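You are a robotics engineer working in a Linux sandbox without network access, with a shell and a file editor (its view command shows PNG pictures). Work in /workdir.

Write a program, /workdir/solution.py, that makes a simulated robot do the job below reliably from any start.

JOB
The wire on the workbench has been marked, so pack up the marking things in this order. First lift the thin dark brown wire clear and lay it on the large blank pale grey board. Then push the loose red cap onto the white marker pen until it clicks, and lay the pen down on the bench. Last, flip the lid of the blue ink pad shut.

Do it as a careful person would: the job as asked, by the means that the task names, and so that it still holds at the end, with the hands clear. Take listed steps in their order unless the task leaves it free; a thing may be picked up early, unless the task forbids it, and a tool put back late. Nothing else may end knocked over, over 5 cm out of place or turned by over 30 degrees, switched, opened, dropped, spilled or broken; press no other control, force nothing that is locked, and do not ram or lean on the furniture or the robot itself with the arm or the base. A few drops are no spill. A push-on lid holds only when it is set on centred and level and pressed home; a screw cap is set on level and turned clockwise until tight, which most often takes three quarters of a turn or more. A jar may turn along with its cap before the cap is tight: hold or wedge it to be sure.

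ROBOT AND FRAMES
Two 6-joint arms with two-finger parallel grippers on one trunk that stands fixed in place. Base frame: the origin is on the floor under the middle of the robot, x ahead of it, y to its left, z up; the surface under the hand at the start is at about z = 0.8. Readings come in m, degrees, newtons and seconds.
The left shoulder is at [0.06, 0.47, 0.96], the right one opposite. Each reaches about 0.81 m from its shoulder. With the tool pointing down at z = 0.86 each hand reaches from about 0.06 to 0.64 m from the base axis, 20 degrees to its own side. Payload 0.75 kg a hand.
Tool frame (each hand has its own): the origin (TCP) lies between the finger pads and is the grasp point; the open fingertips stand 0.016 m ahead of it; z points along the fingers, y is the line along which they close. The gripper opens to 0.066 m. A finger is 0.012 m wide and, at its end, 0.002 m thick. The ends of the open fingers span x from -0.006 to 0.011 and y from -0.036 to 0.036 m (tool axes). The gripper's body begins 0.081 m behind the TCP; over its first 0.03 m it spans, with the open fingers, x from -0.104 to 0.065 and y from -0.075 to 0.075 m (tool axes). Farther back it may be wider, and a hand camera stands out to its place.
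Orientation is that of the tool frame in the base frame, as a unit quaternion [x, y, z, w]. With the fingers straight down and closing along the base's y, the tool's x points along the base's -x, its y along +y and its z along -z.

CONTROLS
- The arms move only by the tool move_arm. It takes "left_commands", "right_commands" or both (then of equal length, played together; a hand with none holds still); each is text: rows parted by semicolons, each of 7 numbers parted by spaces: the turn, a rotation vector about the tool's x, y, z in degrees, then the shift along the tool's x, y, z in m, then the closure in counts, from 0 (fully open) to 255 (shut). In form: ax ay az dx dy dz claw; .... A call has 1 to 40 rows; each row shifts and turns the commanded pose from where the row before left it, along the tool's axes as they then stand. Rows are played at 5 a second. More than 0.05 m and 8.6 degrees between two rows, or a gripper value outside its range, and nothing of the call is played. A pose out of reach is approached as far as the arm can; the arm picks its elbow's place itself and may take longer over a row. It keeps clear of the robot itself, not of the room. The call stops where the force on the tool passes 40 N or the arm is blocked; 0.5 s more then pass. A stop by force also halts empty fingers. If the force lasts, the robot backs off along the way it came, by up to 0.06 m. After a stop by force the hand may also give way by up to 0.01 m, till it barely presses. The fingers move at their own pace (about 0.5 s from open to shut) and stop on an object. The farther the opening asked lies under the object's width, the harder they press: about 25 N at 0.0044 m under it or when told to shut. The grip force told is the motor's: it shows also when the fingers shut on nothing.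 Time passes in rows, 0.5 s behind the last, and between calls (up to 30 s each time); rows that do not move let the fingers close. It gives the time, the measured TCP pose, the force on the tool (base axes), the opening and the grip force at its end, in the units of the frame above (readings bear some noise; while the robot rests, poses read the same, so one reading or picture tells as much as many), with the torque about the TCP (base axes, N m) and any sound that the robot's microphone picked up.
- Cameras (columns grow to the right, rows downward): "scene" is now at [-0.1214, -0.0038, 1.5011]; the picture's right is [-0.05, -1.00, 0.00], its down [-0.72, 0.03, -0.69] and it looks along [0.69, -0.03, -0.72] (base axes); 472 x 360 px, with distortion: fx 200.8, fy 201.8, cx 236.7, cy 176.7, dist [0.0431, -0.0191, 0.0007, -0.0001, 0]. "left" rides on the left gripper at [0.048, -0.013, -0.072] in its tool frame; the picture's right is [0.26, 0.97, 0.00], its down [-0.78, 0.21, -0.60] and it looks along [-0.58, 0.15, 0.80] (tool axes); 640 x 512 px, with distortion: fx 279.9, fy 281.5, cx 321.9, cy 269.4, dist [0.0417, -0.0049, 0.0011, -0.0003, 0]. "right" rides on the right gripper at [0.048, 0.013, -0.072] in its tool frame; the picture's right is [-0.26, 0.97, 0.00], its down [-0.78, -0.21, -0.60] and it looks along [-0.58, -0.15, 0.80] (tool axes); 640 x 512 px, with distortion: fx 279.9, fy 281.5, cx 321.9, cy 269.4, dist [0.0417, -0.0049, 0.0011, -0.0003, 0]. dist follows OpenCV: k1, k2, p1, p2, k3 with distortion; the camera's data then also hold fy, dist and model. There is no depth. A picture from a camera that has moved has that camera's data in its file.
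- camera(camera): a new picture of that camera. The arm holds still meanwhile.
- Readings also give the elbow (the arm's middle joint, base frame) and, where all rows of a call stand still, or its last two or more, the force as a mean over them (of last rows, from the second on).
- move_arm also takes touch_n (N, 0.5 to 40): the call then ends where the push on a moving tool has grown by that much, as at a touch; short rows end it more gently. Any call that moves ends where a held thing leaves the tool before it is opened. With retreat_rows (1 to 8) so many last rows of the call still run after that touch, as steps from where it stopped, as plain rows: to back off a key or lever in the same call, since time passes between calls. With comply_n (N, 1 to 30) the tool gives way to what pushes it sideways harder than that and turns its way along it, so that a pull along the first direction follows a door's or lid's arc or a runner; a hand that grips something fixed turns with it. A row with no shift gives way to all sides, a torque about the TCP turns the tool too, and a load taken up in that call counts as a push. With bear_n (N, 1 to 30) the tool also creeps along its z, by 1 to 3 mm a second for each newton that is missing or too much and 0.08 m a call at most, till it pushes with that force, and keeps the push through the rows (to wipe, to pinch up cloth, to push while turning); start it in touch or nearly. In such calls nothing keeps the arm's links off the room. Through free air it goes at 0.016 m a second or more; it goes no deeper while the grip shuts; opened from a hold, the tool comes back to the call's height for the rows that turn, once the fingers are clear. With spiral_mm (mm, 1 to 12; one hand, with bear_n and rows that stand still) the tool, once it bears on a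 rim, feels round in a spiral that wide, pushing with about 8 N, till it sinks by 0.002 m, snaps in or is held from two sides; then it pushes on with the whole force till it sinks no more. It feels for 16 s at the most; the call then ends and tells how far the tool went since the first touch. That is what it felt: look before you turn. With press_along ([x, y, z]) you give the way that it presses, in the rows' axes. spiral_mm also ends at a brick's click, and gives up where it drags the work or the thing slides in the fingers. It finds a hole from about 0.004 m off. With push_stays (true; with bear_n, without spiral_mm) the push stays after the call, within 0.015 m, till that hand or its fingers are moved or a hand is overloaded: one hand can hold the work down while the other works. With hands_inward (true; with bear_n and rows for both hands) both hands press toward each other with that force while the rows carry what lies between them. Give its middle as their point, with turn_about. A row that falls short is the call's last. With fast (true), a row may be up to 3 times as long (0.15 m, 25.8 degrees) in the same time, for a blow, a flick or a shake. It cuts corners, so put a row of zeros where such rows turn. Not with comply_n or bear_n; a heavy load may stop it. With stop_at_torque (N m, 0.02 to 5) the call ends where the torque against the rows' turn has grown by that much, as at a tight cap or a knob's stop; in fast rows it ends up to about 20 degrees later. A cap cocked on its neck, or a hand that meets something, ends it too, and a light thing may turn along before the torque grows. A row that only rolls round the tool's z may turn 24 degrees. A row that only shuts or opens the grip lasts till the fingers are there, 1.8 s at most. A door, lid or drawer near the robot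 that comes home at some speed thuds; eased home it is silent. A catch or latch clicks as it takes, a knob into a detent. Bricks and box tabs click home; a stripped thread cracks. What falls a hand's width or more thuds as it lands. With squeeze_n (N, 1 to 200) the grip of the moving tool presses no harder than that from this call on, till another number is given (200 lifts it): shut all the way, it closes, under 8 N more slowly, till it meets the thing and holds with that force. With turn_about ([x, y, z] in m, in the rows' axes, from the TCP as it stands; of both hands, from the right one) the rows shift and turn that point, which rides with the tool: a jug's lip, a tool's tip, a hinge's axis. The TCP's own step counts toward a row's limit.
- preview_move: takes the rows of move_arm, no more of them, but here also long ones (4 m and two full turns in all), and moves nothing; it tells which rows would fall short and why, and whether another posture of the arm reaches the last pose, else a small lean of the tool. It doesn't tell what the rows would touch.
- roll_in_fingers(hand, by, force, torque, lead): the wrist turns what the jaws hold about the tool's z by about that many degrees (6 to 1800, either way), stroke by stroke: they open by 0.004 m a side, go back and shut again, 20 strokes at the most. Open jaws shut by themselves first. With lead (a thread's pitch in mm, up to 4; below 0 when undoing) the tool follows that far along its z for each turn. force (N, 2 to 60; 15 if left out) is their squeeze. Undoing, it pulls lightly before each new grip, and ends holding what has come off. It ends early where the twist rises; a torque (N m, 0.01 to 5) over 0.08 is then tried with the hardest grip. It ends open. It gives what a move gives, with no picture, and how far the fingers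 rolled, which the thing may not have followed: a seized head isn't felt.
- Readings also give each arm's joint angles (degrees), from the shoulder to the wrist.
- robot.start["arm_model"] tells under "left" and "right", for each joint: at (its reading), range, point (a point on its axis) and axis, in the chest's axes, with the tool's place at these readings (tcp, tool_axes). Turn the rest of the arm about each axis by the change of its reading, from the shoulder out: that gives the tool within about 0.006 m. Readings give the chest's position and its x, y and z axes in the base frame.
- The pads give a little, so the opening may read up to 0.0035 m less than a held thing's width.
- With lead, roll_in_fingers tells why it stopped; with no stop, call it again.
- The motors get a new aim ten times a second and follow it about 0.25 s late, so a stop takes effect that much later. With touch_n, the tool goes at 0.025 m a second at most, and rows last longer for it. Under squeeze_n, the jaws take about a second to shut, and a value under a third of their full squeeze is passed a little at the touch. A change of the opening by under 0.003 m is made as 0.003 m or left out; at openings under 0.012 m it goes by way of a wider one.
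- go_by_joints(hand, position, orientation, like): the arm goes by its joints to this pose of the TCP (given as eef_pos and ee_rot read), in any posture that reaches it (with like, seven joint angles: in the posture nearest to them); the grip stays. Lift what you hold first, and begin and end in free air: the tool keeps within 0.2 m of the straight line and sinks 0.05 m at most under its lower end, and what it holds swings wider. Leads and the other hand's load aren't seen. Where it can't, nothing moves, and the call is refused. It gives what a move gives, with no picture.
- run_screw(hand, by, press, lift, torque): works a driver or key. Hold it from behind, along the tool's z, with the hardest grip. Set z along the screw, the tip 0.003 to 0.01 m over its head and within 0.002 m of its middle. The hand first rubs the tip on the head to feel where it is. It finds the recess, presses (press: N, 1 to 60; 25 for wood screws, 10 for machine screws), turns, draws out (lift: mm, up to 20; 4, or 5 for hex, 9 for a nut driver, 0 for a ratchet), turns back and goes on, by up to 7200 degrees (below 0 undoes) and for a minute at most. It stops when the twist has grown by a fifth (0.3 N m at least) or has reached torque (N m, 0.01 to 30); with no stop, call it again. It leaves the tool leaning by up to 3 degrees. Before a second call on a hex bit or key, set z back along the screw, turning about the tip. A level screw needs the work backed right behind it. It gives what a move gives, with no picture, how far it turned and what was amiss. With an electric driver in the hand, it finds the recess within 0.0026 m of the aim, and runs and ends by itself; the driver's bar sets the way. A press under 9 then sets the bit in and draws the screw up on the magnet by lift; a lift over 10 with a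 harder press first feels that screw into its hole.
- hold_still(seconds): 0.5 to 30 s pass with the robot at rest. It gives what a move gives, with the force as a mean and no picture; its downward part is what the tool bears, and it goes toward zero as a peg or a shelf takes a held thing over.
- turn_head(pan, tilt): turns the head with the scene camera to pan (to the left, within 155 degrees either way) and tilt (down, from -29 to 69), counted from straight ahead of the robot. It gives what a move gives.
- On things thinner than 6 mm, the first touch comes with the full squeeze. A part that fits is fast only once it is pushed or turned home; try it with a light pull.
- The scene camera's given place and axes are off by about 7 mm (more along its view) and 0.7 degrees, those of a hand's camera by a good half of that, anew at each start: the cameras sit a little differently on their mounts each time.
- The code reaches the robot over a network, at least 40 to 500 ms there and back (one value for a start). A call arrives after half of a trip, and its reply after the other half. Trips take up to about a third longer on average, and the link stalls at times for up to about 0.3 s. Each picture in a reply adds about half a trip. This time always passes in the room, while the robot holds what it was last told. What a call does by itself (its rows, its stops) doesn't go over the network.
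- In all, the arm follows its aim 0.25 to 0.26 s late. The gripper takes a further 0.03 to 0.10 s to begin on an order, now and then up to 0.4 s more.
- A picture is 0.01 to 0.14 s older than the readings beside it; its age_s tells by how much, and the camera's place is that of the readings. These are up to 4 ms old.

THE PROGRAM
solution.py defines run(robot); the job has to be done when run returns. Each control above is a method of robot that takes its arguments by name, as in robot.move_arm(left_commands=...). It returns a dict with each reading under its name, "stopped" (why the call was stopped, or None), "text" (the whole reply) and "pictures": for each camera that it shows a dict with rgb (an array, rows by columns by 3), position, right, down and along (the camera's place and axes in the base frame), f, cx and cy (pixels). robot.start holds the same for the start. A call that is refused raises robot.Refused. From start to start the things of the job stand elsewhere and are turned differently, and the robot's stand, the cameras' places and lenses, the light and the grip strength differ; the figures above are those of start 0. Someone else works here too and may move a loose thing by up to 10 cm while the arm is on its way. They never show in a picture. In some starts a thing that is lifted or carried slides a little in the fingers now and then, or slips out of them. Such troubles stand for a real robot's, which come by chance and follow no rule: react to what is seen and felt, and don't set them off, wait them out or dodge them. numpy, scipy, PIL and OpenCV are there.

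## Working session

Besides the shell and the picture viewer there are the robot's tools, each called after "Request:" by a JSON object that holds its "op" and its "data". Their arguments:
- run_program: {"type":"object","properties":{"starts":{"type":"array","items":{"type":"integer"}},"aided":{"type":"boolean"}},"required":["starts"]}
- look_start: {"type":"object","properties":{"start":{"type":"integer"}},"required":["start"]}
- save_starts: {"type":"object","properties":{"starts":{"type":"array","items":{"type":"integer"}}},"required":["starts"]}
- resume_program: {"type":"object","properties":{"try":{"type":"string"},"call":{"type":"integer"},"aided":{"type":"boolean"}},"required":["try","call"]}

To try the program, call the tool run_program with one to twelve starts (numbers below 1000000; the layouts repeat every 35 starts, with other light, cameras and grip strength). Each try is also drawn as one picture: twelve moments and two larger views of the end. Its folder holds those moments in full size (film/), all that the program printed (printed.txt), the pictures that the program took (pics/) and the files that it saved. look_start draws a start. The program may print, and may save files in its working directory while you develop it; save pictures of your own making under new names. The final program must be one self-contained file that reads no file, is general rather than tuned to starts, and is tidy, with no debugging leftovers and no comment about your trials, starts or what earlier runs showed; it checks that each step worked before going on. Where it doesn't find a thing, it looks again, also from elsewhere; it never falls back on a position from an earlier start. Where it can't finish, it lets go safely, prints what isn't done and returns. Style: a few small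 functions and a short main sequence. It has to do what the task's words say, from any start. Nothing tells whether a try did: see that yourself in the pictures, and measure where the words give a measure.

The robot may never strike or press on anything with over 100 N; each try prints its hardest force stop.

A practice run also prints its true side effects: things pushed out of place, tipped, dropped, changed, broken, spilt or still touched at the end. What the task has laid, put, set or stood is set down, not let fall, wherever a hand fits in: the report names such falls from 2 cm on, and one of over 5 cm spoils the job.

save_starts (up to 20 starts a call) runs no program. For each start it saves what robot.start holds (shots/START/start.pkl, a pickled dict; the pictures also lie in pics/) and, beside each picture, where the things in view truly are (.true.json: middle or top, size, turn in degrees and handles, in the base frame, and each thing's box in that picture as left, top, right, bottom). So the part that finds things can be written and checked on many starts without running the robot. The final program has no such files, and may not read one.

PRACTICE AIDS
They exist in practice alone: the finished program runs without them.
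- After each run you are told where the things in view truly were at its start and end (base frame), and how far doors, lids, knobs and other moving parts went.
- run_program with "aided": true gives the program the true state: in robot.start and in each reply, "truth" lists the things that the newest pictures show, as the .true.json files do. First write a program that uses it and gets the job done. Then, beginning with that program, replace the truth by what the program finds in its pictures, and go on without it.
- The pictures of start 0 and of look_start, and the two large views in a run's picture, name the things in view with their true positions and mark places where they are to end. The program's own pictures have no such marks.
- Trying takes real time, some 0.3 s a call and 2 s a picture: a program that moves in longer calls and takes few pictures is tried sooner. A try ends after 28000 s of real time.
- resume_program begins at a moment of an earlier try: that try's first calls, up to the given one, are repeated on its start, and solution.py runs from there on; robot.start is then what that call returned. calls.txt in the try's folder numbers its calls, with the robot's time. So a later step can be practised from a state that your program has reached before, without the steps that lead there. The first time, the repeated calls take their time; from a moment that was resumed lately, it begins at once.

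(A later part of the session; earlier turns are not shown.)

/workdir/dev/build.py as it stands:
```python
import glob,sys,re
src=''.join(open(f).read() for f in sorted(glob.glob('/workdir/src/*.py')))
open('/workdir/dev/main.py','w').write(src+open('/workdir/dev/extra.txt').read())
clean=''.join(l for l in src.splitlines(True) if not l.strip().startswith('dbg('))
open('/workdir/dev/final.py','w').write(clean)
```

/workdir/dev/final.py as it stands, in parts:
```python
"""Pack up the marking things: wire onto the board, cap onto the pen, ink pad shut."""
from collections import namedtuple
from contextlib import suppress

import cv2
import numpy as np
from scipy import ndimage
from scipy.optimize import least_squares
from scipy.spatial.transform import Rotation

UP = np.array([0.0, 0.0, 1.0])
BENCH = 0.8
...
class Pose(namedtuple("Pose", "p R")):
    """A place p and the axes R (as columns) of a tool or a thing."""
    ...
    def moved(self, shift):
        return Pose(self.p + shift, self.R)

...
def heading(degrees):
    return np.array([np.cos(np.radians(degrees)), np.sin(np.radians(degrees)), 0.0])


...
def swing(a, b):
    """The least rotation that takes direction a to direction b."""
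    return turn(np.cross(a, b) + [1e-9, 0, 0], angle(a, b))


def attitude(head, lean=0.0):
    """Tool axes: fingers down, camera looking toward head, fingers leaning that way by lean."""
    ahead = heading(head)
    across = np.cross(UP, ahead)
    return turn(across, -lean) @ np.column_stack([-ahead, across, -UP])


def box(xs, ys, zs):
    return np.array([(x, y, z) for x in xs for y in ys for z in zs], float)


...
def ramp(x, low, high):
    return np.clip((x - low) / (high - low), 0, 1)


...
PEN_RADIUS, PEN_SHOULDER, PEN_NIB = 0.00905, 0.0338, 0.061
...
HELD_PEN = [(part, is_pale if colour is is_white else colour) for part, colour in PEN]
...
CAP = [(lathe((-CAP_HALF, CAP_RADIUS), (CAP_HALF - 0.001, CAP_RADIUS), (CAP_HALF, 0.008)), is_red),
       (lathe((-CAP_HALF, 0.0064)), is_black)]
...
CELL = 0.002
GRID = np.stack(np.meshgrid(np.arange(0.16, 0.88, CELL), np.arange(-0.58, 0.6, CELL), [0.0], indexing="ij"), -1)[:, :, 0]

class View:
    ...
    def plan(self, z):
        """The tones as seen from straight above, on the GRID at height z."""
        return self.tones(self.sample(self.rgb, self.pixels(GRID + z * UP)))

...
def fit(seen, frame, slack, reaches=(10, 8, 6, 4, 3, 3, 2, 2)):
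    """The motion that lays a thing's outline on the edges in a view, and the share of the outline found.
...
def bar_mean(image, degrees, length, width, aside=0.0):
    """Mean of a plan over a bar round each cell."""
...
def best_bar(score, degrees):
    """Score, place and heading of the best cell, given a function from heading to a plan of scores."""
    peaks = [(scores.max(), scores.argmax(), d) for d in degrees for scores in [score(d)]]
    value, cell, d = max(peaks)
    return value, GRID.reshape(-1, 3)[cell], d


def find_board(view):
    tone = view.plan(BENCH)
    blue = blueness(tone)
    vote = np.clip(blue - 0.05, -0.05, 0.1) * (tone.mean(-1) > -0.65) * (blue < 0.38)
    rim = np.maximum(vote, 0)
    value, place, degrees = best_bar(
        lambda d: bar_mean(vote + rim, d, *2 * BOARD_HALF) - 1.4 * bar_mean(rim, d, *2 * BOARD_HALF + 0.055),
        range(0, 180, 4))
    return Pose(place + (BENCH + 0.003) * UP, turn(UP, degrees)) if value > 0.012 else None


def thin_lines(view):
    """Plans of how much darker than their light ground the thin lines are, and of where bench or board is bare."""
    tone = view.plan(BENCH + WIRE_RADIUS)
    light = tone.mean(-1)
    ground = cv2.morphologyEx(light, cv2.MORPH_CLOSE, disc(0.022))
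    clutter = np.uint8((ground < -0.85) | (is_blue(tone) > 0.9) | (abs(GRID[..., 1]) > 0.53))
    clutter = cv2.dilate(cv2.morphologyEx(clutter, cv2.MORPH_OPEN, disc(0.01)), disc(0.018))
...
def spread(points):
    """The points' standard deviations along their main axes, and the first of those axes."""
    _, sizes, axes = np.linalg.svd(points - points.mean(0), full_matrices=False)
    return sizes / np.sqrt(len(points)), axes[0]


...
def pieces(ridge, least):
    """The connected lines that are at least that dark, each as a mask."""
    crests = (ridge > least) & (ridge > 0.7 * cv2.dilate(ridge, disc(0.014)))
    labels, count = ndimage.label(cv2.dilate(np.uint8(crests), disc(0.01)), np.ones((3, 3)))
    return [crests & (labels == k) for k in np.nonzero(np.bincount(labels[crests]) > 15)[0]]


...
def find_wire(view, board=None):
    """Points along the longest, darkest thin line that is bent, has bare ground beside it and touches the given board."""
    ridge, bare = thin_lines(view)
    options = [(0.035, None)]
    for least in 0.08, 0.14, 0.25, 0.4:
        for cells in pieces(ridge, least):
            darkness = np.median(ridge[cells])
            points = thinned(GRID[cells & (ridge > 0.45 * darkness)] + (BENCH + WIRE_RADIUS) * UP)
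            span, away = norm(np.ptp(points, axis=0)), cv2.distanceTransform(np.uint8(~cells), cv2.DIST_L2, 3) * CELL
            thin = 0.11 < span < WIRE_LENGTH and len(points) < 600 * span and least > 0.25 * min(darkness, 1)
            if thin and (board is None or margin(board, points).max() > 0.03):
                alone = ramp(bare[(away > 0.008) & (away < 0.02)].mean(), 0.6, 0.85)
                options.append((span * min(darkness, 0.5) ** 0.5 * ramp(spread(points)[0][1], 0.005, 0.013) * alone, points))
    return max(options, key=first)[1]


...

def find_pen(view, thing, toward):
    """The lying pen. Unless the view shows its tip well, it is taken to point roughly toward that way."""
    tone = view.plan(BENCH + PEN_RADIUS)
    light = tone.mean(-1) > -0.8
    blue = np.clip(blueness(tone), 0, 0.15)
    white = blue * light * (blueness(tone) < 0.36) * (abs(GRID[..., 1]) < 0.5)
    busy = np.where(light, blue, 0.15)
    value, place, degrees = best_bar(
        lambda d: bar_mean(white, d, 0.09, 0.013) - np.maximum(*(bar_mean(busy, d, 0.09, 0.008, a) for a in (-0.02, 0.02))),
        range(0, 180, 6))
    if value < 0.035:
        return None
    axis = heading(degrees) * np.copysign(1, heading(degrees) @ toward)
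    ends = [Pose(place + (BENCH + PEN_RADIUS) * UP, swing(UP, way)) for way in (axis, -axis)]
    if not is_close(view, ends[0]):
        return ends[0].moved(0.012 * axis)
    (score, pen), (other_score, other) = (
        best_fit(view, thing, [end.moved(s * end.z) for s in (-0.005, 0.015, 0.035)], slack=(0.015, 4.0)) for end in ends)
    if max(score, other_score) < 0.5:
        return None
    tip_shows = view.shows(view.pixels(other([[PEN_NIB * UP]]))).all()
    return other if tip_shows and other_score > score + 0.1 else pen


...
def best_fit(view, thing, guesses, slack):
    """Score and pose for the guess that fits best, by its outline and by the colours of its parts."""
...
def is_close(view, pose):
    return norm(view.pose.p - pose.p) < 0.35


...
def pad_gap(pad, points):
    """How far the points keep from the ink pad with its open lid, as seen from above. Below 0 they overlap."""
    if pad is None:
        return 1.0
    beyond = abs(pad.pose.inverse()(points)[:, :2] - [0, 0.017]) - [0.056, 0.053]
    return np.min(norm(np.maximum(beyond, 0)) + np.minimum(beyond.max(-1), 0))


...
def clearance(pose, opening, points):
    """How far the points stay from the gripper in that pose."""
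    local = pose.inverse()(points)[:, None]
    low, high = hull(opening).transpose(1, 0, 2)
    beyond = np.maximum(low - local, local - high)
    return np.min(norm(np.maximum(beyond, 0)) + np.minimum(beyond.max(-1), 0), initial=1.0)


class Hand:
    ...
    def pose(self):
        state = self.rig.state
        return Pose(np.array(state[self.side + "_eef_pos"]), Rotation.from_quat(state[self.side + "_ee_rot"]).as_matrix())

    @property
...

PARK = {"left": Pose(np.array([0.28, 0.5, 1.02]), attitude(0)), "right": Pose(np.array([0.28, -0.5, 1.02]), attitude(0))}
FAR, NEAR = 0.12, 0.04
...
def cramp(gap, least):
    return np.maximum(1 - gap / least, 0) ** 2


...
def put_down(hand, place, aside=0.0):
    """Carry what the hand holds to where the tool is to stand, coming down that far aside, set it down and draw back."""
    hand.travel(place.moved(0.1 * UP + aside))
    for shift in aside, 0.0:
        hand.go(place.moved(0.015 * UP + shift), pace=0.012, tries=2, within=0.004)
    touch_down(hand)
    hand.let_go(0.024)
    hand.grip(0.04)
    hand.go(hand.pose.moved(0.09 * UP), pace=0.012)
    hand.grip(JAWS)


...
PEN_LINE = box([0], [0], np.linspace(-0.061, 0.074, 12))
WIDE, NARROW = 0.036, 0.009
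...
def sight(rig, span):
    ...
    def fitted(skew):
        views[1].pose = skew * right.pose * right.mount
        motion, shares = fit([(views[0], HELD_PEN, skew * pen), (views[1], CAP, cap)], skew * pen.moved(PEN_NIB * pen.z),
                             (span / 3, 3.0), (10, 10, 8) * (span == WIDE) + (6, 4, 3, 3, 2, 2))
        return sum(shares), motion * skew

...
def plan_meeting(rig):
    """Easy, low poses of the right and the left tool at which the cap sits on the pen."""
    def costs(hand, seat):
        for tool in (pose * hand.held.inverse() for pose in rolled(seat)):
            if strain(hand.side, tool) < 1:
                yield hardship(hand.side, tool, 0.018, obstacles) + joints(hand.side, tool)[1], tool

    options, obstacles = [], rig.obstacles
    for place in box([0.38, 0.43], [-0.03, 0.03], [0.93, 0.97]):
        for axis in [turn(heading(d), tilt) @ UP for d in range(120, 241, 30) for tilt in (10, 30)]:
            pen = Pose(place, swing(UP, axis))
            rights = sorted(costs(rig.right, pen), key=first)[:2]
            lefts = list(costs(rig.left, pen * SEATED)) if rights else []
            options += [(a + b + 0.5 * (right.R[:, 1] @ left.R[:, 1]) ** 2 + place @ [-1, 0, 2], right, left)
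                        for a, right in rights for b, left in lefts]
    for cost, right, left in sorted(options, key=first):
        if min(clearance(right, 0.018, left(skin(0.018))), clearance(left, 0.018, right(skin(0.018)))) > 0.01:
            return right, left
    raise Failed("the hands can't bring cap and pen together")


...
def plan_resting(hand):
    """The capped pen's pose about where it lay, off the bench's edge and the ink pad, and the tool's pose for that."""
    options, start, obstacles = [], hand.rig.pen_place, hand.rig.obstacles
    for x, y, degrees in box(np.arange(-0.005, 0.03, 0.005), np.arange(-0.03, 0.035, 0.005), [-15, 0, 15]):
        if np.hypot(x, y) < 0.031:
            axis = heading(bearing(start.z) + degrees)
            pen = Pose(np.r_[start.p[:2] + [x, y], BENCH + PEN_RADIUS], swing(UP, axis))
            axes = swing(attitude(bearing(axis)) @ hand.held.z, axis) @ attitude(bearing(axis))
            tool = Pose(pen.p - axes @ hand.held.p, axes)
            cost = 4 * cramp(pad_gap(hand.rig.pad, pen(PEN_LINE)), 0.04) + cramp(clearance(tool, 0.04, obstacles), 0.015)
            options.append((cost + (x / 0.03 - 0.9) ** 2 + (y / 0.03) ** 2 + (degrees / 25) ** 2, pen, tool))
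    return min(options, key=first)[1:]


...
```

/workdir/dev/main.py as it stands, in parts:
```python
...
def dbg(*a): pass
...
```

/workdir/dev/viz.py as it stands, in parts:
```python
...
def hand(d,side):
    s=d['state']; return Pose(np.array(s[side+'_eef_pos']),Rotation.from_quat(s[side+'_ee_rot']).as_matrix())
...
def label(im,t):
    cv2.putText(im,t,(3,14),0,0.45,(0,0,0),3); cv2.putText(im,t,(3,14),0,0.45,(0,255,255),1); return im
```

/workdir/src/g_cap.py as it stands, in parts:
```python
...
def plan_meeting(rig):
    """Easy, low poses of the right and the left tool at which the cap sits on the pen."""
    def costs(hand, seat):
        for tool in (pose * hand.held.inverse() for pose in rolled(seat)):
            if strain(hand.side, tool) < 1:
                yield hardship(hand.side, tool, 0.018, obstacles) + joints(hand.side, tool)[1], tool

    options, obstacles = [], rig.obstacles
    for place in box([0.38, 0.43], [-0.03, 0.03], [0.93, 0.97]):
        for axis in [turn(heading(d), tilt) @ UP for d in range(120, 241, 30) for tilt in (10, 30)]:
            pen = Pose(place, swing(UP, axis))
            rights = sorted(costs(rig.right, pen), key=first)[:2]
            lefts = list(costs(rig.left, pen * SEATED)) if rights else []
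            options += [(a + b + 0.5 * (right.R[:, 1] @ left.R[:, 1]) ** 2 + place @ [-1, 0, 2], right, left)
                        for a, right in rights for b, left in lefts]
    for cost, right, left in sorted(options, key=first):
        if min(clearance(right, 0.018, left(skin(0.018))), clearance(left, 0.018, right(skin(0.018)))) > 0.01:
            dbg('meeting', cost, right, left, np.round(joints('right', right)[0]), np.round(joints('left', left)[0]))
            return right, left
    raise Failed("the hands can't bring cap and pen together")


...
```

```bash
cd /workdir; cp -r src /tmp/src_before_tidy; python3 - <<'E'
def sub(f,a,b):
    s=open('src/'+f).read(); assert s.count(a)==1,(f,a,s.count(a)); open('src/'+f,'w').write(s.replace(a,b))
sub('a_core.py','from scipy.optimize import least_squares\n','')
sub('a_core.py','''"""Pack up the marking things: wire onto the board, cap onto the pen, ink pad shut."""''',
'''"""Pack up the marking things: wire onto the board, cap onto the pen, ink pad shut.

Each thing is found from the head's camera and then, closely, from the camera of the hand that goes for it.
The left hand moves the wire and holds the cap; the right hand holds the pen and shuts the lid.
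Lengths are in metres and angles in degrees. The main sequence is run, at the end.
"""''')
sub('b_vision.py','''GRID = np.stack(np.meshgrid(np.arange(0.16, 0.88, CELL), np.arange(-0.58, 0.6, CELL), [0.0], indexing="ij"), -1)[:, :, 0]''',
'''GRID = np.moveaxis(np.mgrid[0.16:0.88:CELL, -0.58:0.6:CELL, :1], 0, -1)[:, :, 0]''')
sub('c_find.py','''    """Points along the longest, darkest thin line that is bent, has bare ground beside it and touches the given board."""''',
'''    """Points along the longest, darkest thin line that is bent, has bare ground beside it and is on a given board."""''')
sub('c_find.py','''                options.append((span * min(darkness, 0.5) ** 0.5 * ramp(spread(points)[0][1], 0.005, 0.013) * alone, points))
''','''                bent = ramp(spread(points)[0][1], 0.005, 0.013)
                options.append((span * min(darkness, 0.5) ** 0.5 * bent * alone, points))
''')
sub('c_find.py','labels, count = ndimage.label(','labels, _ = ndimage.label(')
sub('c_find.py','''    value, place, degrees = best_bar(
        lambda d: bar_mean(white, d, 0.09, 0.013) - np.maximum(*(bar_mean(busy, d, 0.09, 0.008, a) for a in (-0.02, 0.02))),
        range(0, 180, 6))
    if value < 0.035:
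        return None
    axis = heading(degrees) * np.copysign(1, heading(degrees) @ toward)
    ends = [Pose(place + (BENCH + PEN_RADIUS) * UP, swing(UP, way)) for way in (axis, -axis)]
    if not is_close(view, ends[0]):
        return ends[0].moved(0.012 * axis)
    (score, pen), (other_score, other) = (
        best_fit(view, thing, [end.moved(s * end.z) for s in (-0.005, 0.015, 0.035)], slack=(0.015, 4.0)) for end in ends)
''','''    return best_bar(barrel, range(0, 180, 6))


def find_pen(view, thing, toward):
    """The lying pen. Unless the view shows its tip well, it is taken to point roughly toward that way."""
    value, place, degrees = find_barrel(view)
    if value < 0.035:
        return None
    axis = heading(degrees) * np.copysign(1, heading(degrees) @ toward)
    ends = [Pose(place + (BENCH + PEN_RADIUS) * UP, swing(UP, way)) for way in (axis, -axis)]
    if not is_close(view, ends[0]):
        return ends[0].moved(0.012 * axis)
    guesses = [[end.moved(slide * end.z) for slide in (-0.005, 0.015, 0.035)] for end in ends]
    (score, pen), (other_score, other) = (best_fit(view, thing, some, slack=(0.015, 4.0)) for some in guesses)
''')
sub('c_find.py','''def find_pen(view, thing, toward):
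    """The lying pen. Unless the view shows its tip well, it is taken to point roughly toward that way."""
    tone = view.plan(BENCH + PEN_RADIUS)
''','''def find_barrel(view):
    """Score, place and heading of the best white bar with bare bench on both sides."""
    def barrel(degrees):
        beside = [bar_mean(busy, degrees, 0.09, 0.008, aside) for aside in (-0.02, 0.02)]
        return bar_mean(white, degrees, 0.09, 0.013) - np.maximum(*beside)

    tone = view.plan(BENCH + PEN_RADIUS)
''')
sub('d_hand.py','''        state = self.rig.state
        return Pose(np.array(state[self.side + "_eef_pos"]), Rotation.from_quat(state[self.side + "_ee_rot"]).as_matrix())
''','''        place, quaternion = self.rig.state[self.side + "_eef_pos"], self.rig.state[self.side + "_ee_rot"]
        return Pose(np.array(place), Rotation.from_quat(quaternion).as_matrix())
''')
sub('e_take.py','''PARK = {"left": Pose(np.array([0.28, 0.5, 1.02]), attitude(0)), "right": Pose(np.array([0.28, -0.5, 1.02]), attitude(0))}''',
'''PARK = {side: Pose(np.array([0.28, y, 1.02]), attitude(0)) for side, y in (("left", 0.5), ("right", -0.5))}''')
sub('e_take.py','''    """Carry what the hand holds to where the tool is to stand, coming down that far aside, set it down and draw back."""''',
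'''    """Set what the hand holds down with the tool at that place, coming down that far aside of it, and draw back."""''')
sub('g_cap.py','''        motion, shares = fit([(views[0], HELD_PEN, skew * pen), (views[1], CAP, cap)], skew * pen.moved(PEN_NIB * pen.z),
                             (span / 3, 3.0), (10, 10, 8) * (span == WIDE) + (6, 4, 3, 3, 2, 2))
''','''        seen, nib = [(views[0], HELD_PEN, skew * pen), (views[1], CAP, cap)], skew * pen.moved(PEN_NIB * pen.z)
        motion, shares = fit(seen, nib, (span / 3, 3.0), (10, 10, 8) * (span == WIDE) + (6, 4, 3, 3, 2, 2))
''')
sub('g_cap.py','''            cost = 4 * cramp(pad_gap(hand.rig.pad, pen(PEN_LINE)), 0.04) + cramp(clearance(tool, 0.04, obstacles), 0.015)
''','''            cost = 4 * cramp(pad_gap(pad, pen(PEN_LINE)), 0.04) + cramp(clearance(tool, 0.04, obstacles), 0.015)
''')
sub('g_cap.py','''    options, start, obstacles = [], hand.rig.pen_place, hand.rig.obstacles
''','''    options, start, pad, obstacles = [], hand.rig.pen_place, hand.rig.pad, hand.rig.obstacles
''')
sub('g_cap.py','''    for cost, right, left in sorted(options, key=first):''','''    for _, right, left in sorted(options, key=first):''')
sub('g_cap.py',"dbg('meeting', cost, right","dbg('meeting', _, right")
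E
python3 dev/build.py; awk 'length>120{print FNR": "$0}' dev/final.py; cd dev; python3 - <<'E'
import numpy as np, final
G=np.stack(np.meshgrid(np.arange(0.16, 0.88, .002), np.arange(-0.58, 0.6, .002), [0.0], indexing="ij"), -1)[:, :, 0]
print(G.shape, final.GRID.shape, abs(G-final.GRID).max(), final.GRID.dtype, final.GRID.flags['C_CONTIGUOUS'])
E
grep -n 'least_squares' *.py extra.txt | head; sed -n '/^def find_barrel/,/^def is_capped/p' final.py
```

```text
(360, 590, 3) (360, 590, 3) 1.1102230246251565e-15 float64 False
fallback_017.py:7:from scipy.optimize import least_squares
pnp0.py:3:from scipy.optimize import least_squares
pnp0.py:30:    o=least_squares(res,np.zeros(6),loss='soft_l1')
def find_barrel(view):
    """Score, place and heading of the best white bar with bare bench on both sides."""
    def barrel(degrees):
        beside = [bar_mean(busy, degrees, 0.09, 0.008, aside) for aside in (-0.02, 0.02)]
        return bar_mean(white, degrees, 0.09, 0.013) - np.maximum(*beside)

    tone = view.plan(BENCH + PEN_RADIUS)
    light = tone.mean(-1) > -0.8
    blue = np.clip(blueness(tone), 0, 0.15)
    white = blue * light * (blueness(tone) < 0.36) * (abs(GRID[..., 1]) < 0.5)
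    busy = np.where(light, blue, 0.15)
    return best_bar(barrel, range(0, 180, 6))


def find_pen(view, thing, toward):
    """The lying pen. Unless the view shows its tip well, it is taken to point roughly toward that way."""
    value, place, degrees = find_barrel(view)
    if value < 0.035:
        return None
    axis = heading(degrees) * np.copysign(1, heading(degrees) @ toward)
    ends = [Pose(place + (BENCH + PEN_RADIUS) * UP, swing(UP, way)) for way in (axis, -axis)]
    if not is_close(view, ends[0]):
        return ends[0].moved(0.012 * axis)
    guesses = [[end.moved(slide * end.z) for slide in (-0.005, 0.015, 0.035)] for end in ends]
    (score, pen), (other_score, other) = (best_fit(view, thing, some, slack=(0.015, 4.0)) for some in guesses)
    if max(score, other_score) < 0.5:
        return None
    tip_shows = view.shows(view.pixels(other([[PEN_NIB * UP]]))).all()
    return other if tip_shows and other_score > score + 0.1 else pen


def is_capped(view, pen):
```

```bash
cd /workdir; python3 - <<'E'
def sub(f,a,b):
    s=open('src/'+f).read(); assert s.count(a)==1,(f,a,s.count(a)); open('src/'+f,'w').write(s.replace(a,b))
sub('b_vision.py','''GRID = np.moveaxis(np.mgrid[0.16:0.88:CELL, -0.58:0.6:CELL, :1], 0, -1)[:, :, 0]''',
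'''GRID = np.array([box([x], np.arange(-0.58, 0.6, CELL), [0]) for x in np.arange(0.16, 0.88, CELL)])''')
E
python3 dev/build.py; cd dev; python3 - <<'E'
import numpy as np, time
t=time.time(); import final; print(time.time()-t)
G=np.stack(np.meshgrid(np.arange(0.16, 0.88, .002), np.arange(-0.58, 0.6, .002), [0.0], indexing="ij"), -1)[:, :, 0]
print(G.shape, final.GRID.shape, abs(G-final.GRID).max(), final.GRID.dtype, final.GRID.flags['C_CONTIGUOUS'])
E
cd ..; cat dev/full.py; cat dev/summ.py; cp dev/final.py solution.py
```

```text
0.3375835418701172
(360, 590, 3) (360, 590, 3) 0.0 float64 True
import sys; sys.path.insert(0,'/workdir/dev')
import main, spy
def run(robot):
    main.run(spy.attach(main,robot))
import sys,re,glob
for r in sorted(sum([glob.glob('/workdir/runs/'+a+'*') for a in sys.argv[1:]],[]),key=lambda r:(r.split('_')[0],int(r.split('start')[1].split('_')[0]))):
    L=open(r+'/log.txt').read().splitlines(); n=lambda k: sum(k in l for l in L)
    val=lambda k,i=2: [l.split()[i] for l in L if k in l]
    print(r.split('/')[-1],'homes w%d c%d p%d l%d'%tuple(n('* home_in '+k) for k in ('wire','cap','pen','ink')),'margin',*val('* laid 0')+val('* laid -'),
      'sights',n('* sight'),'slide',n('* slide_on'),'push',*[l.split()[2]+'/'+l.split()[3][:5] for l in L if '* push' in l],'layp',n('* laid pen'),'lid',*val('* lid height',3),
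      *(['setups',n('* set_up')] if n('* set_up') else []),*[l for l in L if '* FAULT' in l])
    k=0
    for i,l in enumerate(L):
        if 'STOP' in l or 'REFUSED' in l or ('>>' in l and 'snap' not in l and 'stops so far' not in l and not ('thud' in l and 'press' in L[i-1])):
            k+=1
            if k<4: print('     ',(re.sub(r'\s+',' ',L[i-1])[:50]+' ' if '>>' in l else '')+re.sub(r'\s+',' ',l)[:130])
    P=[l for l in open(r+'/printed.txt').read().splitlines() if l.strip() and 'FAULT' not in l]
    if P: print('      printed:',str(P[-3:])[:200])
```

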